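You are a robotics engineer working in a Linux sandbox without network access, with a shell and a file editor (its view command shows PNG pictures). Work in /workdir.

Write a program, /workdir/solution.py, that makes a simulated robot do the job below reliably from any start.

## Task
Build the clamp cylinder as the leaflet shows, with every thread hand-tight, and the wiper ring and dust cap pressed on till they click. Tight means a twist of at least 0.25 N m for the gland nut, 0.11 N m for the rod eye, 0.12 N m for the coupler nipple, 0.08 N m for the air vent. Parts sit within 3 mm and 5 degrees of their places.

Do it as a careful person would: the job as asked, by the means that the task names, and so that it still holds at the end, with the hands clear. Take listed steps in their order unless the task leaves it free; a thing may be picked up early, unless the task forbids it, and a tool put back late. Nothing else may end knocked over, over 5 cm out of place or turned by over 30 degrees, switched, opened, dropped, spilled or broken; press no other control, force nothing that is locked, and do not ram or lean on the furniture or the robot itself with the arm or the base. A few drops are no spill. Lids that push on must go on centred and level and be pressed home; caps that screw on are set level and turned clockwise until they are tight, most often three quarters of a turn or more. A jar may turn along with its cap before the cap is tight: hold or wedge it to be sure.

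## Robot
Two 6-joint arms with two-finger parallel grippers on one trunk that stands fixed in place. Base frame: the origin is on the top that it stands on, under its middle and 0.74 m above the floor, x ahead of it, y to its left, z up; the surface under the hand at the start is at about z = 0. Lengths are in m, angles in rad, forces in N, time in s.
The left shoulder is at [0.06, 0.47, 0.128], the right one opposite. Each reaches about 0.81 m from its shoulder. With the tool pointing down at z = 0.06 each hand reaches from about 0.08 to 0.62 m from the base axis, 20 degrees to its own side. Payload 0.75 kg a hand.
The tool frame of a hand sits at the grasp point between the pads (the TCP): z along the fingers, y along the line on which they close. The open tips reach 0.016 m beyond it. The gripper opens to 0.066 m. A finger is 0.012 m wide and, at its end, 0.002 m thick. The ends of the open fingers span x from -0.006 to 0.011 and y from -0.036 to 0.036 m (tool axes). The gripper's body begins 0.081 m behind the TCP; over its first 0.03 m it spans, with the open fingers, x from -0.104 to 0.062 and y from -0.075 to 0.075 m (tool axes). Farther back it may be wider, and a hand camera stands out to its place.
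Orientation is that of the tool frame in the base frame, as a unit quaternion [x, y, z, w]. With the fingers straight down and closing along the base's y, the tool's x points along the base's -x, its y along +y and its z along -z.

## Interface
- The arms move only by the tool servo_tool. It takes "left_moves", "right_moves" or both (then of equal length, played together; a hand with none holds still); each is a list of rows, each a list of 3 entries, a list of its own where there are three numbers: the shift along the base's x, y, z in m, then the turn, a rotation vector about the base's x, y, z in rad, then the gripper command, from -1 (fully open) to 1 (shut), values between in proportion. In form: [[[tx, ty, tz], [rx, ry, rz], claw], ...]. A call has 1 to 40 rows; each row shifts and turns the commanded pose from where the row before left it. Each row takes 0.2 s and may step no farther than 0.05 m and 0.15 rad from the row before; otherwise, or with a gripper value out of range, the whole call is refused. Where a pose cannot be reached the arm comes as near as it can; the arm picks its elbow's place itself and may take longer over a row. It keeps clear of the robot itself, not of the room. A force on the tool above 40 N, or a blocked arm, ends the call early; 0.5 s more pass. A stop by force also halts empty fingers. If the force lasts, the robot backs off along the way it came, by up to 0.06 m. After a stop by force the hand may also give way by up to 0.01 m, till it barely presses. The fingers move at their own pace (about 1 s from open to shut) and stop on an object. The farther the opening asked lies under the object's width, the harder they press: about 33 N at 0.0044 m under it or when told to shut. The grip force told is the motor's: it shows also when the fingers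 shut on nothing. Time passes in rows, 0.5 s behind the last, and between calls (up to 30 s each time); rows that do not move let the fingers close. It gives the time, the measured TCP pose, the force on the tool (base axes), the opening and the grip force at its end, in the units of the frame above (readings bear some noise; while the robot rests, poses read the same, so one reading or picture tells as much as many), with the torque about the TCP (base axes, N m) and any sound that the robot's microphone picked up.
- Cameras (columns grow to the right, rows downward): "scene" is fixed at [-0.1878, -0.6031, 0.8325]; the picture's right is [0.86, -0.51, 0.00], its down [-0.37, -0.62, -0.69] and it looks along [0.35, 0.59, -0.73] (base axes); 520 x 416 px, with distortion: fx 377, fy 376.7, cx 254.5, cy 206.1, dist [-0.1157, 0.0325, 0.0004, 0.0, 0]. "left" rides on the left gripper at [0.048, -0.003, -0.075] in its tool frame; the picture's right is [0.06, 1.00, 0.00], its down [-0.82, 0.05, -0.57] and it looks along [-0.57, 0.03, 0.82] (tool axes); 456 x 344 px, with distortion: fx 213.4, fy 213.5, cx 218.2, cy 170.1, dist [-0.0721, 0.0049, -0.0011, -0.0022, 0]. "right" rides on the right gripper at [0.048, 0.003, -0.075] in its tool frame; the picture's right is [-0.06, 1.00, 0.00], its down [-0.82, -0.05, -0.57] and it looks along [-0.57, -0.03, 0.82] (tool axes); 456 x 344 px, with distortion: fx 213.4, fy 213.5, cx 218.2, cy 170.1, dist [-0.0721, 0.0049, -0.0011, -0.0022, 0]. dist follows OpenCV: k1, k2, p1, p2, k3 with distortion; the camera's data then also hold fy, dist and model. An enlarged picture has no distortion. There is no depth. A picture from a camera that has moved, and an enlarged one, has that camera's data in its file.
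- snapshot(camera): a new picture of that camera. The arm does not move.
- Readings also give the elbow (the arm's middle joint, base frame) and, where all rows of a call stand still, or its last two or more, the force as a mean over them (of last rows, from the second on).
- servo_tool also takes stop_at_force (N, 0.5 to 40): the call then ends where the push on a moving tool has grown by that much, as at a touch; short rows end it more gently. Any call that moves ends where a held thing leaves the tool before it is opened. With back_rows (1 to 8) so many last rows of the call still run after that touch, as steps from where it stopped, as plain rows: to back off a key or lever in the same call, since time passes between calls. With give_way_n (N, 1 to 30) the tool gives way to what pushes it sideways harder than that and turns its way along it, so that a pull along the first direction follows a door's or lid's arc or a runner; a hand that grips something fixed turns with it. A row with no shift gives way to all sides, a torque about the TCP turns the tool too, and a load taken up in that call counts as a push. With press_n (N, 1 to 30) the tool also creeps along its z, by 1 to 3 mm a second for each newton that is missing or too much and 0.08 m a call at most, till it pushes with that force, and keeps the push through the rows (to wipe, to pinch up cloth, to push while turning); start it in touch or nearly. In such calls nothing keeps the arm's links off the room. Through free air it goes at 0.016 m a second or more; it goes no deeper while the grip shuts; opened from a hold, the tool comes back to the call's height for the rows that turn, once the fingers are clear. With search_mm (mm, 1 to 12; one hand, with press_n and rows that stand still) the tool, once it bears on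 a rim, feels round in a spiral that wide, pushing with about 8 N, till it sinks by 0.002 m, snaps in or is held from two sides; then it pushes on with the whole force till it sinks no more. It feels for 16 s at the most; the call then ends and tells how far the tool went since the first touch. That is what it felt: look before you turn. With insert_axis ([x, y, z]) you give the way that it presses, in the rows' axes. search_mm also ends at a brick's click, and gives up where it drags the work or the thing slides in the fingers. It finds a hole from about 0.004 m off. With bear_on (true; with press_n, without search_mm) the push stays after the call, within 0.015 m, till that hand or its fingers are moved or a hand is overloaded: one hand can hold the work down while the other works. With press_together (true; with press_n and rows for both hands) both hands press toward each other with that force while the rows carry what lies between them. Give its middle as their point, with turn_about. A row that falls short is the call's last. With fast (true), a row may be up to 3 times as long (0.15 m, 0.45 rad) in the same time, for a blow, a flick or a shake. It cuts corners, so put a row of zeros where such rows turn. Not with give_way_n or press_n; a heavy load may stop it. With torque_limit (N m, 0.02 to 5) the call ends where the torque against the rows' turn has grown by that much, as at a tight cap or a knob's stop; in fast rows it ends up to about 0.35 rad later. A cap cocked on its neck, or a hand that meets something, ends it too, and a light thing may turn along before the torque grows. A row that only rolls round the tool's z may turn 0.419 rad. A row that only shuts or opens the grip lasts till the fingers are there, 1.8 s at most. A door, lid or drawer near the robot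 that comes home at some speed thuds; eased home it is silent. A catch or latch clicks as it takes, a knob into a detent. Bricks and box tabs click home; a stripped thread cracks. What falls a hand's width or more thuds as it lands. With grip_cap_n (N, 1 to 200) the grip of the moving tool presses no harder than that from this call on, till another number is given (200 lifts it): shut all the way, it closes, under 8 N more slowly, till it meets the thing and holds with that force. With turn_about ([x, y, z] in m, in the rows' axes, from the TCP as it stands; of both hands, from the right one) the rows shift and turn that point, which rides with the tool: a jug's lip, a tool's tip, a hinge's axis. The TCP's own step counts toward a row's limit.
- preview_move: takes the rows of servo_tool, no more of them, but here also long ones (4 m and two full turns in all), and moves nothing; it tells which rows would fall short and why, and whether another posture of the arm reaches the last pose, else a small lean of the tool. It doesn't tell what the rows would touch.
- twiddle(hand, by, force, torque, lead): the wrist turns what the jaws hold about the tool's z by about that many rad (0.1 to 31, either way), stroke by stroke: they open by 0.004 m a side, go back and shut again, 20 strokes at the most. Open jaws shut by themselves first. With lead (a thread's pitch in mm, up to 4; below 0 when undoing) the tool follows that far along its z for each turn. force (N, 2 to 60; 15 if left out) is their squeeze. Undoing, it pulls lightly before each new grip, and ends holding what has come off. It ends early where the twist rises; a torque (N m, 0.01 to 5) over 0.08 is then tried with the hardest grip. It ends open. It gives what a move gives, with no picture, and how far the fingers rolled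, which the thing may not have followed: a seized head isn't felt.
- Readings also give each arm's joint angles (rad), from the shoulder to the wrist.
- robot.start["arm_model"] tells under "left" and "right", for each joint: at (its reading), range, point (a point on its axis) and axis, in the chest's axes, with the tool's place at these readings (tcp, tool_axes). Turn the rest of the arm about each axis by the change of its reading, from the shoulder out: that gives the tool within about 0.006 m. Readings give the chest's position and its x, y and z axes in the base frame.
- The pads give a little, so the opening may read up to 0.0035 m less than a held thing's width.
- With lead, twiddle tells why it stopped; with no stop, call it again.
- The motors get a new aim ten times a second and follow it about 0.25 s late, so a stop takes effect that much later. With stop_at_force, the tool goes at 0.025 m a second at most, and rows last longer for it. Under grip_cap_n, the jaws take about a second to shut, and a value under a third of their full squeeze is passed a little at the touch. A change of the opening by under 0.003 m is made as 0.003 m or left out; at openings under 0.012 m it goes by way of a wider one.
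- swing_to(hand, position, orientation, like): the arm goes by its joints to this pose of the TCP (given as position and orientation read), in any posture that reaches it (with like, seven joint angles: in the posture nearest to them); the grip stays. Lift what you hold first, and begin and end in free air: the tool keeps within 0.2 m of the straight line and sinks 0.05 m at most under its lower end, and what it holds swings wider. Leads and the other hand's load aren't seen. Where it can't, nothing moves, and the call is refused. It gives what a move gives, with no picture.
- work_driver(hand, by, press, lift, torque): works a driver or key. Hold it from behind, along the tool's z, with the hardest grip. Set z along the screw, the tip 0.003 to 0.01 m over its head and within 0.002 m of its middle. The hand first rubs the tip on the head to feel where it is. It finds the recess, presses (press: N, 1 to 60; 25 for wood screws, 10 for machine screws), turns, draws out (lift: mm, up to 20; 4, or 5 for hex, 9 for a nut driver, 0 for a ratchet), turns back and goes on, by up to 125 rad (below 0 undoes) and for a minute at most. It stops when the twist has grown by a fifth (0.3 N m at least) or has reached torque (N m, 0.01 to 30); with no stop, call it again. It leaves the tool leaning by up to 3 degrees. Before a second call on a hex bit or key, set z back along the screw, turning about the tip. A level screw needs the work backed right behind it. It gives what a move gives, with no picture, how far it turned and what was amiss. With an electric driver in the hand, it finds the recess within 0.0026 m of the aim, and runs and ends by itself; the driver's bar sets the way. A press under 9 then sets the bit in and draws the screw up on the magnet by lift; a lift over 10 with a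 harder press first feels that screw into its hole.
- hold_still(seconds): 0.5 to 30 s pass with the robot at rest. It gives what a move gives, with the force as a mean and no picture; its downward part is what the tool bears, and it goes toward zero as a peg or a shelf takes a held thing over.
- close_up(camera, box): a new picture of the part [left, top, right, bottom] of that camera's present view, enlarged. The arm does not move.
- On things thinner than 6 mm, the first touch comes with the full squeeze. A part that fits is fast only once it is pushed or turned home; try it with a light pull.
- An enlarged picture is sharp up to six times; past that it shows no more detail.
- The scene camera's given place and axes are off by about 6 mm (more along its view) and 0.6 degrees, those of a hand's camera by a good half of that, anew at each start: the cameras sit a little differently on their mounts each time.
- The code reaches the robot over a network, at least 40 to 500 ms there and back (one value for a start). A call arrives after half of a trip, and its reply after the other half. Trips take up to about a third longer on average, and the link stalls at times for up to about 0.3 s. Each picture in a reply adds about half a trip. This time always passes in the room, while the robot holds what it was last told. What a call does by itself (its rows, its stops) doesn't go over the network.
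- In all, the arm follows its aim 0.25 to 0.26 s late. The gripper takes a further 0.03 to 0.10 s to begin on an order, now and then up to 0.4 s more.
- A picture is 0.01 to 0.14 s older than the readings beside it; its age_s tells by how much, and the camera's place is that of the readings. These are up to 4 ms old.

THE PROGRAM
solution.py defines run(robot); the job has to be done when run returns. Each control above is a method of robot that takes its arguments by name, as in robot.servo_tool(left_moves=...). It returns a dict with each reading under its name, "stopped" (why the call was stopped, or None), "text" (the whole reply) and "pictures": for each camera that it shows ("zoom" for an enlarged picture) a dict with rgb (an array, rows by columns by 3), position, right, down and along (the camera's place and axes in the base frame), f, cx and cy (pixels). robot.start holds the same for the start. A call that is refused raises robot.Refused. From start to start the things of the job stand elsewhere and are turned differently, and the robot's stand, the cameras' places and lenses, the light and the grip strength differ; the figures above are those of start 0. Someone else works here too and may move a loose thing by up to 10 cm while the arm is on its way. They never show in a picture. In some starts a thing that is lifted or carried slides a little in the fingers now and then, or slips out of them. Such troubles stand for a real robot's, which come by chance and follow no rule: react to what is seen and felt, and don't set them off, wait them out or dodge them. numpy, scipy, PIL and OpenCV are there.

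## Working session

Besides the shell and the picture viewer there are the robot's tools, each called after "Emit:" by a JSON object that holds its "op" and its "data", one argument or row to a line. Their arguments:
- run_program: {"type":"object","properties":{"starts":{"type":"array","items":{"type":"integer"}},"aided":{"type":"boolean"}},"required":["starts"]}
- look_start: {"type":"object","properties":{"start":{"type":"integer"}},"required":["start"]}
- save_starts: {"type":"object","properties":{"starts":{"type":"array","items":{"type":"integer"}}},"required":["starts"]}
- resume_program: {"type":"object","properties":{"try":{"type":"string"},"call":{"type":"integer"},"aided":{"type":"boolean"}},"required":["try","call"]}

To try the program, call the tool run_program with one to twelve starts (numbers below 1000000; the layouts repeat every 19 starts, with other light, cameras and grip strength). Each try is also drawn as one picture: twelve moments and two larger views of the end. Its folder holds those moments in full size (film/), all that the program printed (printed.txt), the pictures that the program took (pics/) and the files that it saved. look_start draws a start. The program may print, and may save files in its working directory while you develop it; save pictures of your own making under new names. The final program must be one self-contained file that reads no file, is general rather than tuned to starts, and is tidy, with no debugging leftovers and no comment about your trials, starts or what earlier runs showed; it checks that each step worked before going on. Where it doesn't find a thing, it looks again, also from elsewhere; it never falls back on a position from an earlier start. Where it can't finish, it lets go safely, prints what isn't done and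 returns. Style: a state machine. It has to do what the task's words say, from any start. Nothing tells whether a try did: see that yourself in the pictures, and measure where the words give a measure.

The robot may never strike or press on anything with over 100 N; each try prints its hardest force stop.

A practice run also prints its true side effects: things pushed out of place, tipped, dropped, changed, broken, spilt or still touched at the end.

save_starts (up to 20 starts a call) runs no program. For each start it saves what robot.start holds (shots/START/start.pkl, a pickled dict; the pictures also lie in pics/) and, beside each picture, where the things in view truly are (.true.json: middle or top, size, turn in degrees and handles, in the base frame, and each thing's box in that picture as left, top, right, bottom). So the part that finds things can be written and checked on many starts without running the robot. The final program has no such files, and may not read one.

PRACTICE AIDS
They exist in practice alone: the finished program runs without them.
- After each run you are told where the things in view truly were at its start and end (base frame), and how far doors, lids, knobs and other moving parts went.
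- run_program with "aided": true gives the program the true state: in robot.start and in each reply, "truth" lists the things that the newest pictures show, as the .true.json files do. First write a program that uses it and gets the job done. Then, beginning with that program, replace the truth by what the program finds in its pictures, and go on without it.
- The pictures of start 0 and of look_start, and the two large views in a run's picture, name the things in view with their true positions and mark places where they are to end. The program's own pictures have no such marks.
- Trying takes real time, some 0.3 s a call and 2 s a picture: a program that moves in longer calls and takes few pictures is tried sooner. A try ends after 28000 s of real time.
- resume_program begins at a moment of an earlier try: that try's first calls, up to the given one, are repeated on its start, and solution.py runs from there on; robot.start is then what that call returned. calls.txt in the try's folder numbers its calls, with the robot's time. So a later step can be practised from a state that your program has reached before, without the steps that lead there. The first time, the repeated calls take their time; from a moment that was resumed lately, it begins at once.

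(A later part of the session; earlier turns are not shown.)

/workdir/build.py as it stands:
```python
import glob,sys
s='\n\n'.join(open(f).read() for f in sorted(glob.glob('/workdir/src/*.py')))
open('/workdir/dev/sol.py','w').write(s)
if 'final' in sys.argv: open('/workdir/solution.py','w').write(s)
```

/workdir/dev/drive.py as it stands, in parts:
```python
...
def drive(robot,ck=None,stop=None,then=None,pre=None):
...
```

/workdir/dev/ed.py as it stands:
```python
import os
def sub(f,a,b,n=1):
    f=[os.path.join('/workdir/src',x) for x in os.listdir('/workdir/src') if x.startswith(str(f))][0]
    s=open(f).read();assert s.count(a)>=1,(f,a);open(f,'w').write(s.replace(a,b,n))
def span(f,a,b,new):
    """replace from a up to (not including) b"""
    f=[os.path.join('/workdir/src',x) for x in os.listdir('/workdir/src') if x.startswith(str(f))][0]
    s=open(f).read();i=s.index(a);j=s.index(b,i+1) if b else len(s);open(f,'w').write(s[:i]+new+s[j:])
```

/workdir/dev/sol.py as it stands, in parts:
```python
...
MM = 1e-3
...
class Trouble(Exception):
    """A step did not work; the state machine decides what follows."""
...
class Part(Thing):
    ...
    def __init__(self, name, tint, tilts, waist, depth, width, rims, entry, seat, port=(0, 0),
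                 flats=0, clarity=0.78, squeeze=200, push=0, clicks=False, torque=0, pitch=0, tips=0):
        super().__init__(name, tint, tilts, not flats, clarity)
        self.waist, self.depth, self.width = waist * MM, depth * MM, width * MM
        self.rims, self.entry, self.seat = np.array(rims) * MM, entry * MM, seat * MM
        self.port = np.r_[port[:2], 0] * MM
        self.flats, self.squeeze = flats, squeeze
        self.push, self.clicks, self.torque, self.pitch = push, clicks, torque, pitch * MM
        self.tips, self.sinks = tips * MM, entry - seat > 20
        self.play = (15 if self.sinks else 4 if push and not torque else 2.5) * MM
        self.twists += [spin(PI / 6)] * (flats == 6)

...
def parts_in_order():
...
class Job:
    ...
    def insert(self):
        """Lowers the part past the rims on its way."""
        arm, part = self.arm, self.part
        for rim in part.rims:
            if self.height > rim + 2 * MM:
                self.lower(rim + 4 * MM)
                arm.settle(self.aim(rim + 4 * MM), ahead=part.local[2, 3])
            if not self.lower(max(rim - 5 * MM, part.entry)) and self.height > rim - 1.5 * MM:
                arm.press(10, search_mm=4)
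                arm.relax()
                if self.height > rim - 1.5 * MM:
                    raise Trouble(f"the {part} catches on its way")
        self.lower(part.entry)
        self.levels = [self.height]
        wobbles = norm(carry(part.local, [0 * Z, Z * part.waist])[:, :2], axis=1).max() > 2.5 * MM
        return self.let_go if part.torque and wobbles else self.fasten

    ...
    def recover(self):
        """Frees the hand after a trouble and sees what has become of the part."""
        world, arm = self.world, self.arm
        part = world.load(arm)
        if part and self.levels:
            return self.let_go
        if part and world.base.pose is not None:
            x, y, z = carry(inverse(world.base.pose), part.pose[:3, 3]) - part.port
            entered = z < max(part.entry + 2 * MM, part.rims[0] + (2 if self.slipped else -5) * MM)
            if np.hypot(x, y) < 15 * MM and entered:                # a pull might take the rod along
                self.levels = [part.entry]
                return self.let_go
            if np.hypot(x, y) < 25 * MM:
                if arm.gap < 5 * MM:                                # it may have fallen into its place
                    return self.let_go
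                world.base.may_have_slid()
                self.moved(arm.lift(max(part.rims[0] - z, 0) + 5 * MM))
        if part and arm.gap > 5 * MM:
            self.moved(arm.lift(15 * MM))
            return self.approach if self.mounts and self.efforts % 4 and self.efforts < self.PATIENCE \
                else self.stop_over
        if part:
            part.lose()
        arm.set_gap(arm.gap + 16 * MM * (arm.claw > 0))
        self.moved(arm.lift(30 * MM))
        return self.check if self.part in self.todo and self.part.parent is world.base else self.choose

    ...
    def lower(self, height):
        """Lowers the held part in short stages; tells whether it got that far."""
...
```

```bash
cd /workdir/dev; python3 - <<'E'
from ed import *
sub(60,"""        self.port = np.r_[port[:2], 0] * MM
""","""        self.guided = self.rims[0] - (25 if self.slender else 5) * MM   # lower down, it cannot topple
        self.port = np.r_[port[:2], 0] * MM
""")
sub(80,"""        self.lower(part.entry)
        self.levels = [self.height]
""","""        if not self.lower(part.entry) and part.slender and self.height > part.guided:
            raise Trouble(f"the {part} jams on its way")
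        self.levels = [self.height]
""")
sub(80,"""            entered = z < max(part.entry + 2 * MM, part.rims[0] + (2 if self.slipped else -5) * MM)
""","""            entered = z < max(part.entry + 2 * MM, part.rims[0] + 2 * MM if self.slipped else part.guided)
""")
E
cd ..; python3 build.py; awk 'length>110' src/*.py; grep -n "slender" src/*.py | head -3; cd dev; python3 -c "
import sol
print([(p.name,p.slender,round(p.guided,4)) for p in sol.parts_in_order()])"
cat > /workdir/solution.py <<'E'
import sys; sys.path.insert(0,'/workdir/dev')
from drive import *
def pre(j):
    j.levels=[]
    return j.recover
def run(robot): drive(robot,'086_start4029/154',pre=pre,stop=lambda j,n:n=='choose')
E
```

```text
src/60_things.py:20:        self.slender = bool(self.size[2] > 3 * self.size[0])
src/60_things.py:54:        self.last_seen, self.trust, self.may_lean = self.middle, 0.0, self.slender
src/60_things.py:68:        """If it leans, how far it is from just touching some bodies, with its upper half if it is slender."""
[('air vent', False, np.float64(0.083)), ('coupler nipple', False, np.float64(0.049)), ('dust cap', False, np.float64(0.079)), ('piston rod', True, np.float64(0.087)), ('stop tube', False, np.float64(0.1785)), ('return spring', False, np.float64(0.1785)), ('guide bush', False, np.float64(0.1785)), ('rod seal', False, np.float64(0.1785)), ('gland nut', False, np.float64(0.1785)), ('wiper ring', False, np.float64(0.1785)), ('rod eye', False, np.float64(0.1785))]
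```

Emit:
{"op": "resume_program", "data": {
  "try": "086_start4029",
  "call": 154
}}

```text
start 4029: the program ran to its end; ended at 343 s after 24 calls; force stops 0; side effects: none; picture: runs/087_start4029/film.png
truly, at the start (base frame, m): cylinder body middle [0.425, -0.159, 0.056], turned 62.0 degrees; piston rod middle [0.196, 0.27, 0.08], turned 32.0 degrees; stop tube middle [0.181, -0.031, 0.015], turned -26.0 degrees; return spring middle [0.019, 0.154, 0.027], turned 31.0 degrees; guide bush middle [0.278, 0.397, 0.011], turned 74.0 degrees; rod seal middle [0.078, 0.144, 0.004], turned -89.0 degrees; coupler nipple middle [0.251, 0.066, 0.011], turned 114.0 degrees; air vent middle [0.139, -0.128, 0.009], turned 122.0 degrees; dust cap middle [0.177, -0.309, 0.011], turned -146.0 degrees; gland nut middle [0.239, -0.109, 0.02], turned 86.0 degrees; wiper ring middle [0.206, -0.437, 0.006], turned -74.0 degrees; rod eye middle [0.02, -0.19, 0.011], turned 79.0 degrees; leaflet middle [0.471, 0.235, 0.133], turned -89.0 degrees; fitting holder middle [0.1, -0.225, 0.01], turned -90.0 degrees
truly, at the end (base frame, m): cylinder body middle [0.425, -0.159, 0.056], turned 62.0 degrees; piston rod middle [0.42, -0.17, 0.104], turned -54.0 degrees; stop tube middle [0.181, -0.031, 0.015], turned -26.0 degrees; return spring middle [0.019, 0.154, 0.027], turned 31.0 degrees; guide bush middle [0.278, 0.397, 0.011], turned 74.0 degrees; rod seal middle [0.078, 0.144, 0.004], turned -89.0 degrees; coupler nipple middle [0.251, 0.066, 0.011], turned 114.0 degrees; air vent middle [0.139, -0.128, 0.009], turned 122.0 degrees; dust cap middle [0.177, -0.309, 0.011], turned -146.0 degrees; gland nut middle [0.239, -0.109, 0.02], turned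 86.0 degrees; wiper ring middle [0.206, -0.437, 0.006], turned -74.0 degrees; rod eye middle [0.02, -0.19, 0.011], turned 79.0 degrees; leaflet middle [0.471, 0.235, 0.133], turned -89.0 degrees; fitting holder middle [0.1, -0.225, 0.01], turned -90.0 degrees
```

```bash
cd /workdir/runs/087_start4029; cut -c1-220 dbg.txt; cd /workdir; python3 build.py final; cp solution.py dev/final_088.py; rm -rf dev/src_088; cp -r src dev/src_088; awk 'length>110' solution.py; wc -l solution.py; head -30 solution.py
```

```text
== recover piston rod call 154 t308 [ 420.2 -171.3  106.4] tilt 1.6
   155 t310 servo r 4  [ 417.2 -172.5  212.1] F -4 -2 6 Tz -0.06 roll -0.063 gap 17.4 28   
   156 t311 servo r 4  [ 416.9 -173.2  212. ] F -5 -4 -2 Tz -0.03 roll -0.061 gap 17.4 28   
   157 t313 servo r 4  [ 415.4 -174.6  220.1] F -8 -6 -9 Tz -0.03 roll -0.061 gap 17.4 29   
== approach piston rod call 157 t313 [ 411.  -180.   114.7] tilt 3.1
   158 t315 servo r 4  [ 421.2 -169.7  222.5] F 10 8 -0 Tz -0.03 roll -0.061 gap 17.4 28   
   159 HELD piston rod True e [0.63, 0.56, 0.52, 0.51] n [134, 139] [-3.4  0.8 97.5] axis [  39.7    0.2 -999.2] change [ -0.5  -0.5  -4.6   3.1 -15.9   1.3] of 15
   zoom 160 cylinder body q1.10 e0.74 n348 [ 423.7 -160.8   56.2] [-0.3  0.9 -0.2 -2.1  9.3  2.9]
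== insert piston rod call 160 t315 [ 420.8 -172.5  121.5] tilt 0.2
   161 t318 servo r 2  [ 418.3 -167.3  219. ] F 7 5 -3 Tz 0.07 roll -0.059 gap 17.4 28   
   162 t319 servo r 1  [ 417.  -168.5  215.4] F 6 6 -2 Tz 0.03 roll -0.058 gap 17.4 28   
     lower to 116.0 True [ -1.6   1.3 114.5]
   163 t320 servo r 1  [ 417.1 -168.7  215.4] F 0 2 -4 Tz -0.07 roll -0.058 gap 17.4 28   
   164 t322 servo r 1  [ 417.  -169.   217.8] F -6 -4 -9 Tz -0.05 roll -0.058 gap 17.4 28   
   165 t322 servo r 1  [ 417.7 -168.1  218.5] F -6 -3 -8 Tz -0.06 roll -0.059 gap 17.4 28   
     settled True [-1.5 -0.5 -1.5 -2.7  4.2  0.3] -> [-0.7 -0.   1.6  0.2 -2.   1.5] in 3
   166 t324 servo r 3  [ 419.9 -167.   211.2] F 6 5 -1 Tz 0.01 roll -0.059 gap 17.4 28   
   167 t325 servo r 1  [ 419.6 -167.8  204.3] F 7 6 -1 Tz 0.09 roll -0.059 gap 17.4 28   
     lower to 107.0 True [  0.6  -0.8 103.3]
   168 t327 servo r 4  [ 419.3 -167.6  189.5] F 9 8 -1 Tz 0.03 roll -0.054 gap 17.4 28   
   169 t328 servo r 4  [ 418.3 -168.4  174. ] F 10 8 -1 Tz -0.06 roll -0.058 gap 17.4 28   
   170 t330 servo r 4  [ 418.2 -168.6  159.2] F 7 6 -2 Tz -0.06 roll -0.059 gap 17.4 28   
   171 t332 servo r 4  [ 418.4 -168.2  148.7] F 4 4 -2 Tz -0.05 roll -0.059 gap 17.4 28   
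   172 t333 servo r 4  [ 419.  -167.7  141.1] F 1 0 -1 Tz 0.01 roll -0.059 gap 17.4 28   
   173 t335 servo r 4  [ 418.8 -167.2  127. ] F -0 -1 -2 Tz 0.04 roll -0.056 gap 17.4 27   
     lower to 25.0 True [-0.   0.1 26.1]
== fasten piston rod call 173 t335 [ 417.8 -171.    26.1] tilt 0.2
== let_go piston rod call 173 t335 [ 417.8 -171.    26.1] tilt 0.2
   174 t336 servo r 2  [ 419. -167.  127.] F -2 -3 -1 Tz 0.0 roll -0.056 gap 26.4 0   
   175 t338 servo r 7  [ 419.3 -167.5  158.5] F 0 0 -3 Tz 0.06 roll -0.056 gap 26.4 0   
== check piston rod call 175 t338 [ 417.9 -171.1   26.1] tilt 0.2
   176 t341 servo r 7  [ 420.5 -164.3  175.6] F 6 4 2 Tz 0.03 roll -0.056 gap 26.4 0   
   zoom 177 cylinder body q1.11 e0.78 n325 [ 423.7 -160.8   56.2] [-0.1 -0.  -0.3 -2.3  8.3 -0.6]
   178 MOUNTED piston rod True e [0.73] n [156] [-0.2 -0.1 23.3] axis [   4.9   -6.4 1000. ] change [-0.2 -0.1 -2.8  8.8  2.   0.2] of 1
== choose piston rod call 178 t341 [ 417.9 -171.3   23.3] tilt 0.5
2186 solution.py
"""Builds the clamp cylinder with two arms, guided by their hand cameras.

The parts are found by colour and measured by fitting their edges.  The same
measurements calibrate the arms.  A state machine then mounts part after part
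in the leaflet's order and checks each step before it goes on.
"""
import functools
import itertools

import cv2
import numpy as np
from scipy.spatial import ConvexHull
from scipy.spatial.transform import Rotation

MM = 1e-3
PI = np.pi
X, Y, Z = np.eye(3)
norm = np.linalg.norm


# ---------------------------------------------------------------- poses

def rot(vector):
    """The rotation matrix of a rotation vector."""
    return cv2.Rodrigues(np.array(vector, float))[0]


def rotvec(matrix):
    """The rotation vector of a rotation matrix."""
    m = matrix
```

Emit:
{"op": "run_program", "data": {
  "starts": [5000,5001,5002,5003,5004,5005,5006,5007,5008,5009,5010,5011],
  "aided": false
}}

```text
start 5000: the program ran to its end; ended at 1573 s after 858 calls; force stops 0; side effects: none; picture: runs/088_start5000/film.png
truly, at the start (base frame, m): cylinder body middle [0.12, 0.099, 0.056], turned 79.0 degrees; piston rod middle [0.248, 0.113, 0.08], turned -116.0 degrees; stop tube middle [0.254, 0.196, 0.015], turned 157.0 degrees; return spring middle [0.199, 0.318, 0.027], turned 142.0 degrees; guide bush middle [0.286, 0.461, 0.011], turned 23.0 degrees; rod seal middle [0.097, 0.33, 0.004], turned 89.0 degrees; coupler nipple middle [0.11, -0.309, 0.011], turned -35.0 degrees; air vent middle [0.252, 0.038, 0.009], turned 62.0 degrees; dust cap middle [0.226, -0.218, 0.011], turned 9.0 degrees; gland nut middle [0.148, -0.065, 0.02], turned -61.0 degrees; wiper ring middle [0.263, -0.118, 0.006], turned 118.0 degrees; rod eye middle [-0.002, -0.296, 0.011], turned 94.0 degrees; leaflet middle [0.47, 0.273, 0.133], turned -89.0 degrees; fitting holder middle [0.1, -0.225, 0.01], turned -90.0 degrees
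truly, at the end (base frame, m): cylinder body middle [0.12, 0.089, 0.056], turned 80.0 degrees; piston rod middle [0.118, 0.078, 0.104], turned 37.0 degrees; return spring middle [0.118, 0.077, 0.071], turned -93.0 degrees; guide bush middle [0.118, 0.078, 0.109], turned -44.0 degrees; rod seal middle [0.118, 0.078, 0.124], turned -105.0 degrees; coupler nipple middle [0.131, 0.151, 0.063], turned -49.0 degrees; air vent middle [0.108, 0.019, 0.095], turned 92.0 degrees; dust cap middle [0.131, 0.151, 0.077], turned -23.0 degrees; gland nut middle [0.118, 0.078, 0.119], turned 98.0 degrees; wiper ring middle [0.118, 0.078, 0.139], turned 119.0 degrees; rod eye middle [0.118, 0.078, 0.195], turned -101.0 degrees; leaflet middle [0.47, 0.273, 0.133], turned -89.0 degrees; fitting holder middle [0.1, -0.225, 0.01], turned -90.0 degrees
screw: stopped in row 13 (right hand): the held thing left the tool; the commanded pose is now the measured one
pick: the return spring is not where it was
The cylinder is built.

start 5001: the program ran to its end; ended at 1530 s after 877 calls; force stops 0; side effects: none; picture: runs/088_start5001/film.png
truly, at the start (base frame, m): cylinder body middle [0.048, 0.177, 0.056], turned -81.0 degrees; piston rod middle [0.307, 0.1, 0.08], turned -133.0 degrees; stop tube middle [0.226, 0.18, 0.015], turned -12.0 degrees; return spring middle [0.244, 0.312, 0.027], turned 4.0 degrees; guide bush middle [0.148, 0.28, 0.011], turned 10.0 degrees; rod seal middle [0.185, -0.028, 0.004], turned 64.0 degrees; coupler nipple middle [0.194, -0.444, 0.011], turned -144.0 degrees; air vent middle [0.233, -0.074, 0.009], turned -91.0 degrees; dust cap middle [0.324, -0.259, 0.011], turned -84.0 degrees; gland nut middle [0.273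, -0.002, 0.02], turned -167.0 degrees; wiper ring middle [0.388, -0.315, 0.006], turned -151.0 degrees; rod eye middle [0.13, -0.345, 0.011], turned -103.0 degrees; leaflet middle [0.484, 0.212, 0.133], turned -86.0 degrees; fitting holder middle [0.1, -0.225, 0.01], turned -90.0 degrees
truly, at the end (base frame, m): cylinder body middle [0.05, 0.18, 0.056], turned -81.0 degrees; piston rod middle [0.048, 0.191, 0.104], turned 38.0 degrees; stop tube middle [0.048, 0.191, 0.059], turned -161.0 degrees; return spring middle [0.049, 0.191, 0.071], turned 161.0 degrees; guide bush middle [0.048, 0.191, 0.109], turned -8.0 degrees; coupler nipple middle [0.059, 0.118, 0.063], turned -44.0 degrees; air vent middle [0.039, 0.251, 0.095], turned -58.0 degrees; dust cap middle [0.059, 0.118, 0.076], turned -69.0 degrees; gland nut middle [0.048, 0.191, 0.119], turned -29.0 degrees; wiper ring middle [0.048, 0.191, 0.139], turned -105.0 degrees; rod eye middle [0.048, 0.191, 0.195], turned -82.0 degrees; leaflet middle [0.484, 0.212, 0.133], turned -86.0 degrees; fitting holder middle [0.1, -0.225, 0.01], turned -90.0 degrees
pick: the stop tube is not where it was
The cylinder is built.

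start 5002: the program ran to its end; ended at 1954 s after 1033 calls; force stops 0; side effects: none; picture: runs/088_start5002/film.png
truly, at the start (base frame, m): cylinder body middle [0.011, 0.162, 0.056], turned 91.0 degrees; piston rod middle [0.141, -0.067, 0.08], turned 33.0 degrees; stop tube middle [0.246, 0.298, 0.015], turned 112.0 degrees; return spring middle [0.114, 0.132, 0.027], turned -107.0 degrees; guide bush middle [0.259, 0.187, 0.011], turned 72.0 degrees; rod seal middle [0.191, 0.067, 0.004], turned 56.0 degrees; coupler nipple middle [0.267, -0.365, 0.011], turned 153.0 degrees; air vent middle [0.207, -0.365, 0.009], turned -77.0 degrees; dust cap middle [0.206, -0.08, 0.011], turned -141.0 degrees; gland nut middle [0.304, -0.148, 0.02], turned 95.0 degrees; wiper ring middle [0.015, -0.226, 0.006], turned 162.0 degrees; rod eye middle [0.22, -0.225, 0.011], turned 90.0 degrees; leaflet middle [0.479, 0.089, 0.133], turned -97.0 degrees; fitting holder middle [0.1, -0.225, 0.01], turned -90.0 degrees
truly, at the end (base frame, m): cylinder body middle [0.011, 0.166, 0.056], turned 88.0 degrees; piston rod middle [0.011, 0.155, 0.104], turned -107.0 degrees; stop tube middle [0.011, 0.155, 0.059], turned -86.0 degrees; return spring middle [0.012, 0.156, 0.071], turned 87.0 degrees; guide bush middle [0.011, 0.155, 0.109], turned 59.0 degrees; rod seal middle [0.011, 0.155, 0.124], turned -109.0 degrees; air vent middle [0.009, 0.095, 0.095], turned -4.0 degrees; dust cap middle [0.013, 0.229, 0.076], turned 158.0 degrees; gland nut middle [0.011, 0.155, 0.119], turned -114.0 degrees; wiper ring middle [0.011, 0.155, 0.139], turned 148.0 degrees; rod eye middle [0.011, 0.155, 0.195], turned -92.0 degrees; fitting holder middle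 [0.1, -0.225, 0.01], turned -90.0 degrees
The cylinder is built.

start 5003: the program ran to its end; ended at 1487 s after 837 calls; force stops 0; side effects: none; picture: runs/088_start5003/film.png
truly, at the start (base frame, m): cylinder body middle [0.274, -0.076, 0.056], turned 122.0 degrees; piston rod middle [0.043, 0.328, 0.08], turned -54.0 degrees; stop tube middle [0.085, 0.16, 0.015], turned 82.0 degrees; return spring middle [0.153, 0.185, 0.027], turned -119.0 degrees; guide bush middle [0.23, 0.213, 0.011], turned 89.0 degrees; rod seal middle [0.15, 0.071, 0.004], turned -134.0 degrees; coupler nipple middle [0.137, -0.262, 0.012], turned -179.0 degrees; air vent middle [0.132, 0.013, 0.009], turned -70.0 degrees; dust cap middle [0.073, -0.156, 0.011], turned -160.0 degrees; gland nut middle [0.193, -0.345, 0.02], turned 13.0 degrees; rod eye middle [0.258, -0.244, 0.011], turned 11.0 degrees; fitting holder middle [0.099, -0.258, 0.01], turned -90.0 degrees; leaflet middle [0.478, 0.107, 0.133], turned -88.0 degrees
truly, at the end (base frame, m): cylinder body middle [0.271, -0.079, 0.056], turned 123.0 degrees; piston rod middle [0.278, -0.089, 0.104], turned -38.0 degrees; stop tube middle [0.277, -0.089, 0.059], turned -18.0 degrees; return spring middle [0.277, -0.089, 0.071], turned -139.0 degrees; guide bush middle [0.278, -0.089, 0.109], turned 11.0 degrees; rod seal middle [0.277, -0.089, 0.124], turned 108.0 degrees; air vent middle [0.31, -0.139, 0.095], turned 46.0 degrees; dust cap middle [0.237, -0.027, 0.076], turned -163.0 degrees; gland nut middle [0.277, -0.089, 0.119], turned -175.0 degrees; wiper ring middle [0.277, -0.089, 0.139], turned 45.0 degrees; rod eye middle [0.278, -0.089, 0.195], turned -56.0 degrees; fitting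 holder middle [0.097, -0.258, 0.01], turned -90.0 degrees
approach: stopped in row 4 (right hand): the held thing left the tool; the commanded pose is now the measured one
The cylinder is built.

start 5004: the program ran to its end; ended at 1557 s after 826 calls; force stops 0; side effects: none; picture: runs/088_start5004/film.png
truly, at the start (base frame, m): cylinder body middle [0.186, -0.061, 0.056], turned -104.0 degrees; piston rod middle [0.272, 0.357, 0.08], turned 119.0 degrees; stop tube middle [0.16, 0.339, 0.015], turned 101.0 degrees; return spring middle [0.1, 0.261, 0.027], turned 24.0 degrees; guide bush middle [0.265, 0.161, 0.011], turned 42.0 degrees; rod seal middle [0.134, 0.094, 0.004], turned -10.0 degrees; coupler nipple middle [0.252, -0.191, 0.011], turned -166.0 degrees; air vent middle [0.214, -0.216, 0.009], turned 73.0 degrees; dust cap middle [0.085, -0.055, 0.011], turned -147.0 degrees; gland nut middle [0.292, -0.079, 0.02], turned -81.0 degrees; wiper ring middle [0.131, -0.334, 0.006], turned -141.0 degrees; rod eye middle [0.004, -0.151, 0.011], turned -95.0 degrees; leaflet middle [0.498, 0.169, 0.133], turned -94.0 degrees; fitting holder middle [0.1, -0.225, 0.01], turned -90.0 degrees
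truly, at the end (base frame, m): cylinder body middle [0.185, -0.061, 0.056], turned -105.0 degrees; piston rod middle [0.188, -0.05, 0.104], turned -108.0 degrees; return spring middle [0.188, -0.049, 0.071], turned 45.0 degrees; coupler nipple middle [0.169, -0.121, 0.063], turned 119.0 degrees; air vent middle [0.203, 0.009, 0.095], turned 119.0 degrees; dust cap middle [0.169, -0.121, 0.076], turned -180.0 degrees; gland nut middle [0.188, -0.049, 0.119], turned 134.0 degrees; wiper ring middle [0.188, -0.049, 0.139], turned -123.0 degrees; rod eye middle [0.188, -0.05, 0.195], turned 75.0 degrees; leaflet middle [0.498, 0.169, 0.133], turned -94.0 degrees; fitting holder middle [0.1, -0.225, 0.01], turned -90.0 degrees
The cylinder is built.

start 5005: the program ran to its end; ended at 1305 s after 764 calls; force stops 0; side effects: none; picture: runs/088_start5005/film.png
truly, at the start (base frame, m): cylinder body middle [0.072, 0.209, 0.056], turned -118.0 degrees; piston rod middle [0.185, 0.173, 0.08], turned 6.0 degrees; stop tube middle [0.363, 0.08, 0.015], turned 110.0 degrees; return spring middle [0.289, 0.327, 0.027], turned 108.0 degrees; guide bush middle [0.201, 0.289, 0.011], turned -7.0 degrees; rod seal middle [0.252, 0.126, 0.004], turned 21.0 degrees; coupler nipple middle [0.292, -0.177, 0.011], turned 103.0 degrees; air vent middle [0.239, -0.22, 0.009], turned -103.0 degrees; dust cap middle [0.159, 0.05, 0.011], turned -138.0 degrees; gland nut middle [0.165, -0.05, 0.02], turned -95.0 degrees; wiper ring middle [0.362, -0.179, 0.006], turned -91.0 degrees; rod eye middle [0.035, -0.144, 0.011], turned 164.0 degrees; leaflet middle [0.463, 0.33, 0.133], turned -91.0 degrees
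truly, at the end (base frame, m): cylinder body middle [0.075, 0.225, 0.056], turned -120.0 degrees; piston rod middle [0.082, 0.235, 0.104], turned -40.0 degrees; stop tube middle [0.081, 0.235, 0.059], turned 116.0 degrees; return spring middle [0.081, 0.234, 0.071], turned 23.0 degrees; rod seal middle [0.082, 0.235, 0.124], turned -23.0 degrees; coupler nipple middle [0.045, 0.171, 0.063], turned 11.0 degrees; air vent middle [0.111, 0.287, 0.095], turned 88.0 degrees; dust cap middle [0.045, 0.171, 0.076], turned -157.0 degrees; gland nut middle [0.081, 0.235, 0.119], turned 43.0 degrees; wiper ring middle [0.081, 0.235, 0.139], turned -75.0 degrees; rod eye middle [0.082, 0.235, 0.195], turned 60.0 degrees; leaflet middle [0.463, 0.33, 0.133], turned -91.0 degrees
pick: the air vent is not where it was
The cylinder is built.

start 5006: the program ran to its end; ended at 1510 s after 881 calls; force stops 2, the hardest at 45 N; side effects: none; picture: runs/088_start5006/film.png
truly, at the start (base frame, m): cylinder body middle [0.252, 0.004, 0.056], turned 139.0 degrees; piston rod middle [0.253, 0.194, 0.08], turned -160.0 degrees; stop tube middle [0.31, 0.168, 0.015], turned -113.0 degrees; return spring middle [0.221, 0.441, 0.027], turned 87.0 degrees; guide bush middle [0.162, 0.14, 0.011], turned 156.0 degrees; rod seal middle [0.363, 0.127, 0.004], turned 114.0 degrees; coupler nipple middle [0.042, -0.081, 0.011], turned 0.0 degrees; air vent middle [0.163, -0.313, 0.009], turned -154.0 degrees; dust cap middle [0.267, -0.279, 0.011], turned 172.0 degrees; gland nut middle [0.317, -0.153, 0.02], turned -37.0 degrees; wiper ring middle [0.262, -0.367, 0.006], turned 65.0 degrees; rod eye middle [0.335, -0.276, 0.011], turned -19.0 degrees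; leaflet middle [0.503, 0.3, 0.133], turned -90.0 degrees; fitting holder middle [0.1, -0.175, 0.01], turned -90.0 degrees
truly, at the end (base frame, m): cylinder body middle [0.251, 0.001, 0.056], turned 136.0 degrees; piston rod middle [0.259, -0.007, 0.104], turned -130.0 degrees; stop tube middle [0.26, -0.007, 0.059], turned -113.0 degrees; return spring middle [0.26, -0.007, 0.071], turned 39.0 degrees; rod seal middle [0.259, -0.007, 0.124], turned 133.0 degrees; coupler nipple middle [0.206, 0.044, 0.063], turned 88.0 degrees; air vent middle [0.302, -0.049, 0.095], turned 163.0 degrees; dust cap middle [0.206, 0.044, 0.076], turned -124.0 degrees; gland nut middle [0.259, -0.007, 0.119], turned 117.0 degrees; wiper ring middle [0.259, -0.007, 0.139], turned 106.0 degrees; rod eye middle [0.259, -0.007, 0.195], turned -44.0 degrees; leaflet middle [0.503, 0.3, 0.133], turned -90.0 degrees
stop_over: stopped in row 5 (right hand): the held thing left the tool; the commanded pose is now the measured one
set_down: stopped in row 2 (right hand): the force on the tool passed its limit at 43 N (the readings are from after the stop); the commanded pose is now the measured one
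set_down: something is in the hand's way
The cylinder is built.

start 5007: the program ran to its end; ended at 1826 s after 1011 calls; force stops 0; side effects: none; picture: runs/088_start5007/film.png
truly, at the start (base frame, m): cylinder body middle [0.217, 0.006, 0.056], turned -89.0 degrees; piston rod middle [0.222, 0.146, 0.08], turned 176.0 degrees; stop tube middle [0.087, 0.164, 0.015], turned 129.0 degrees; return spring middle [0.172, 0.371, 0.027], turned 107.0 degrees; guide bush middle [0.299, -0.049, 0.011], turned 89.0 degrees; rod seal middle [0.121, -0.048, 0.004], turned 141.0 degrees; coupler nipple middle [0.096, -0.103, 0.011], turned 107.0 degrees; air vent middle [0.273, -0.387, 0.009], turned 112.0 degrees; dust cap middle [0.317, -0.176, 0.011], turned -98.0 degrees; gland nut middle [0.13, -0.338, 0.02], turned 80.0 degrees; wiper ring middle [0.226, -0.198, 0.006], turned 82.0 degrees; rod eye middle [0.233, -0.125, 0.011], turned -57.0 degrees; leaflet middle [0.453, 0.107, 0.133], turned -95.0 degrees; fitting holder middle [0.1, -0.225, 0.01], turned -90.0 degrees
truly, at the end (base frame, m): cylinder body middle [0.218, 0.004, 0.056], turned -90.0 degrees; piston rod middle [0.218, 0.016, 0.104], turned -19.0 degrees; stop tube middle [0.218, 0.016, 0.059], turned -30.0 degrees; rod seal middle [0.218, 0.016, 0.124], turned -109.0 degrees; coupler nipple middle [0.218, -0.058, 0.063], turned 119.0 degrees; air vent middle [0.218, 0.076, 0.095], turned -121.0 degrees; dust cap middle [0.218, -0.058, 0.076], turned -96.0 degrees; gland nut middle [0.218, 0.016, 0.119], turned -96.0 degrees; wiper ring middle [0.218, 0.016, 0.139], turned 149.0 degrees; rod eye middle [0.218, 0.016, 0.195], turned -91.0 degrees; fitting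 holder middle [0.1, -0.225, 0.01], turned -90.0 degrees; leaflet middle [0.453, 0.107, 0.133], turned -95.0 degrees
pick: the stop tube is not where it was
The cylinder is built.

start 5008: the program ran to its end; ended at 1910 s after 963 calls; force stops 0; side effects: none; picture: runs/088_start5008/film.png
truly, at the start (base frame, m): cylinder body middle [0.085, -0.115, 0.056], turned 11.0 degrees; piston rod middle [0.201, 0.15, 0.08], turned 157.0 degrees; stop tube middle [-0.034, 0.263, 0.015], turned -55.0 degrees; return spring middle [0.28, 0.207, 0.027], turned -59.0 degrees; guide bush middle [-0.007, 0.153, 0.011], turned 108.0 degrees; rod seal middle [0.113, 0.236, 0.004], turned 63.0 degrees; coupler nipple middle [0.251, -0.124, 0.011], turned -59.0 degrees; air vent middle [0.014, -0.344, 0.009], turned 100.0 degrees; dust cap middle [0.083, -0.346, 0.011], turned 6.0 degrees; gland nut middle [0.142, -0.218, 0.02], turned 11.0 degrees; wiper ring middle [0.101, 0.06, 0.006], turned -119.0 degrees; rod eye middle [0.322, -0.173, 0.011], turned 91.0 degrees; leaflet middle [0.449, 0.12, 0.133], turned -86.0 degrees; fitting holder middle [-0.005, -0.279, 0.01], turned -108.0 degrees
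truly, at the end (base frame, m): cylinder body middle [0.084, -0.114, 0.056], turned 9.0 degrees; piston rod middle [0.073, -0.116, 0.104], turned 105.0 degrees; stop tube middle [0.073, -0.116, 0.059], turned -60.0 degrees; guide bush middle [0.073, -0.116, 0.109], turned -164.0 degrees; rod seal middle [0.073, -0.116, 0.124], turned 17.0 degrees; coupler nipple middle [0.146, -0.104, 0.063], turned 179.0 degrees; air vent middle [0.014, -0.125, 0.095], turned -47.0 degrees; dust cap middle [0.146, -0.104, 0.076], turned 33.0 degrees; gland nut middle [0.073, -0.116, 0.119], turned -178.0 degrees; wiper ring middle [0.073, -0.116, 0.139], turned -92.0 degrees; rod eye middle [0.073, -0.116, 0.195], turned -170.0 degrees; leaflet middle [0.449, 0.12, 0.133], turned -86.0 degrees
pick: the dust cap is not where it was
The cylinder is built.

start 5009: the program ran to its end; ended at 1473 s after 870 calls; force stops 0; side effects: none; picture: runs/088_start5009/film.png
truly, at the start (base frame, m): cylinder body middle [0.128, -0.014, 0.056], turned -97.0 degrees; piston rod middle [0.282, -0.133, 0.08], turned 56.0 degrees; stop tube middle [0.318, 0.03, 0.015], turned -104.0 degrees; return spring middle [0.145, 0.223, 0.027], turned -163.0 degrees; guide bush middle [0.056, 0.257, 0.011], turned 128.0 degrees; rod seal middle [0.247, 0.088, 0.004], turned -54.0 degrees; coupler nipple middle [0.038, -0.087, 0.011], turned 79.0 degrees; air vent middle [0.143, -0.192, 0.009], turned 30.0 degrees; dust cap middle [-0.046, -0.316, 0.011], turned -22.0 degrees; gland nut middle [0.232, 0.011, 0.02], turned -53.0 degrees; wiper ring middle [0.282, -0.233, 0.006], turned -9.0 degrees; rod eye middle [-0.045, -0.238, 0.011], turned 103.0 degrees; leaflet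 middle [0.461, 0.135, 0.133], turned -90.0 degrees; fitting holder middle [0.05, -0.275, 0.01], turned -90.0 degrees
truly, at the end (base frame, m): cylinder body middle [0.127, -0.021, 0.056], turned -98.0 degrees; piston rod middle [0.129, -0.009, 0.104], turned -90.0 degrees; return spring middle [0.13, -0.01, 0.071], turned 145.0 degrees; guide bush middle [0.129, -0.01, 0.109], turned 134.0 degrees; rod seal middle [0.129, -0.009, 0.124], turned -114.0 degrees; coupler nipple middle [0.118, -0.083, 0.063], turned 179.0 degrees; air vent middle [0.137, 0.05, 0.095], turned 171.0 degrees; dust cap middle [0.118, -0.083, 0.076], turned -62.0 degrees; gland nut middle [0.129, -0.01, 0.119], turned 122.0 degrees; wiper ring middle [0.129, -0.01, 0.139], turned 20.0 degrees; rod eye middle [0.129, -0.009, 0.195], turned -98.0 degrees; leaflet middle [0.461, 0.135, 0.133], turned -90.0 degrees; fitting holder middle [0.05, -0.275, 0.01], turned -90.0 degrees
approach: stopped in row 7 (right hand): the held thing left the tool; the commanded pose is now the measured one
stop_over: stopped in row 7 (right hand): the held thing left the tool; the commanded pose is now the measured one
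stop_over: stopped in row 33 (right hand): the held thing left the tool; the commanded pose is now the measured one
The cylinder is built.

start 5010: the program ran to its end; ended at 1343 s after 797 calls; force stops 0; side effects: none; picture: runs/088_start5010/film.png
truly, at the start (base frame, m): cylinder body middle [0.213, -0.006, 0.056], turned 180.0 degrees; piston rod middle [0.277, 0.096, 0.08], turned 48.0 degrees; stop tube middle [0.2, 0.459, 0.015], turned 110.0 degrees; return spring middle [0.072, 0.093, 0.027], turned -47.0 degrees; guide bush middle [0.001, 0.095, 0.011], turned -156.0 degrees; rod seal middle [0.199, 0.193, 0.004], turned -24.0 degrees; coupler nipple middle [0.077, 0.158, 0.011], turned 133.0 degrees; air vent middle [0.254, -0.271, 0.009], turned -154.0 degrees; dust cap middle [0.302, -0.263, 0.011], turned -76.0 degrees; gland nut middle [0.162, -0.136, 0.02], turned 151.0 degrees; wiper ring middle [0.19, -0.23, 0.006], turned 4.0 degrees; rod eye middle [0.128, -0.234, 0.011], turned 98.0 degrees; leaflet middle [0.438, 0.255, 0.133], turned -96.0 degrees; fitting holder middle [0.05, -0.175, 0.01], turned -90.0 degrees
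truly, at the end (base frame, m): cylinder body middle [0.214, -0.01, 0.056], turned 176.0 degrees; piston rod middle [0.225, -0.01, 0.104], turned -147.0 degrees; stop tube middle [0.225, -0.011, 0.059], turned -33.0 degrees; return spring middle [0.226, -0.01, 0.071], turned -118.0 degrees; guide bush middle [0.225, -0.01, 0.109], turned 26.0 degrees; rod seal middle [0.225, -0.01, 0.124], turned 111.0 degrees; coupler nipple middle [0.151, -0.005, 0.063], turned -152.0 degrees; air vent middle [0.285, -0.015, 0.095], turned 101.0 degrees; dust cap middle [0.151, -0.005, 0.076], turned -50.0 degrees; gland nut middle [0.225, -0.011, 0.119], turned -9.0 degrees; wiper ring middle [0.225, -0.011, 0.139], turned 61.0 degrees; rod eye middle [0.225, -0.01, 0.195], turned -4.0 degrees; leaflet middle [0.438, 0.255, 0.133], turned -96.0 degrees
pick: the guide bush is not where it was
The cylinder is built.

start 5011: the program ran to its end; ended at 1501 s after 832 calls; force stops 0; side effects: none; picture: runs/088_start5011/film.png
truly, at the start (base frame, m): cylinder body middle [0.272, 0.081, 0.056], turned 158.0 degrees; piston rod middle [0.297, -0.066, 0.08], turned 75.0 degrees; stop tube middle [0.178, 0.282, 0.015], turned 148.0 degrees; return spring middle [0.316, 0.212, 0.027], turned 153.0 degrees; guide bush middle [0.119, 0.187, 0.011], turned -7.0 degrees; rod seal middle [0.164, 0.354, 0.004], turned 88.0 degrees; coupler nipple middle [0.008, -0.275, 0.011], turned -107.0 degrees; air vent middle [0.088, -0.08, 0.009], turned 7.0 degrees; dust cap middle [0.133, -0.067, 0.011], turned 21.0 degrees; gland nut middle [0.246, -0.206, 0.02], turned 146.0 degrees; wiper ring middle [0.14, 0.001, 0.006], turned -73.0 degrees; rod eye middle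 [0.219, -0.311, 0.011], turned -75.0 degrees; leaflet middle [0.51, 0.231, 0.133], turned -94.0 degrees; fitting holder middle [0.1, -0.225, 0.01], turned -90.0 degrees
truly, at the end (base frame, m): cylinder body middle [0.272, 0.082, 0.056], turned 157.0 degrees; piston rod middle [0.283, 0.078, 0.104], turned 93.0 degrees; stop tube middle [0.283, 0.078, 0.059], turned 23.0 degrees; return spring middle [0.283, 0.079, 0.071], turned 9.0 degrees; guide bush middle [0.282, 0.078, 0.109], turned 8.0 degrees; rod seal middle [0.283, 0.078, 0.124], turned -65.0 degrees; coupler nipple middle [0.214, 0.106, 0.063], turned -76.0 degrees; air vent middle [0.338, 0.054, 0.095], turned 104.0 degrees; dust cap middle [0.214, 0.106, 0.076], turned 35.0 degrees; gland nut middle [0.282, 0.078, 0.119], turned 16.0 degrees; wiper ring middle [0.282, 0.078, 0.139], turned -43.0 degrees; rod eye middle [0.283, 0.078, 0.195], turned 159.0 degrees; leaflet middle [0.51, 0.231, 0.133], turned -94.0 degrees; fitting holder middle [0.1, -0.225, 0.01], turned -90.0 degrees
pick: the gland nut is not where it was
The cylinder is built.
```

```bash
cd /workdir; cmp solution.py dev/final_088.py && echo same; ls runs/088_start5006 runs/088_start5006/film; for d in runs/088_*; do echo $d; cat $d/printed.txt | cut -c1-150; done; grep -n -i "stop\|force" runs/088_start5006/calls.txt | head
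```

```text
same
runs/088_start5006:
calls.txt
film
film.png
pics
printed.txt
solution.py

runs/088_start5006/film:
00_0s.png
01_37s.png
02_94s.png
03_150s.png
04_230s.png
05_331s.png
06_517s.png
07_729s.png
08_897s.png
09_1059s.png
10_1317s.png
11_1510s.png
runs/088_start5000
screw: stopped in row 13 (right hand): the held thing left the tool; the commanded pose is now the measured one
pick: the return spring is not where it was
The cylinder is built.
runs/088_start5001
pick: the stop tube is not where it was
The cylinder is built.
runs/088_start5002
The cylinder is built.
runs/088_start5003
approach: stopped in row 4 (right hand): the held thing left the tool; the commanded pose is now the measured one
The cylinder is built.
runs/088_start5004
The cylinder is built.
runs/088_start5005
pick: the air vent is not where it was
The cylinder is built.
runs/088_start5006
stop_over: stopped in row 5 (right hand): the held thing left the tool; the commanded pose is now the measured one
set_down: stopped in row 2 (right hand): the force on the tool passed its limit at 43 N (the readings are from after the stop); the commanded pose is 
set_down: something is in the hand's way
The cylinder is built.
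runs/088_start5007
pick: the stop tube is not where it was
The cylinder is built.
runs/088_start5008
pick: the dust cap is not where it was
The cylinder is built.
runs/088_start5009
approach: stopped in row 7 (right hand): the held thing left the tool; the commanded pose is now the measured one
stop_over: stopped in row 7 (right hand): the held thing left the tool; the commanded pose is now the measured one
stop_over: stopped in row 33 (right hand): the held thing left the tool; the commanded pose is now the measured one
The cylinder is built.
runs/088_start5010
pick: the guide bush is not where it was
The cylinder is built.
runs/088_start5011
pick: the gland nut is not where it was
The cylinder is built.
```

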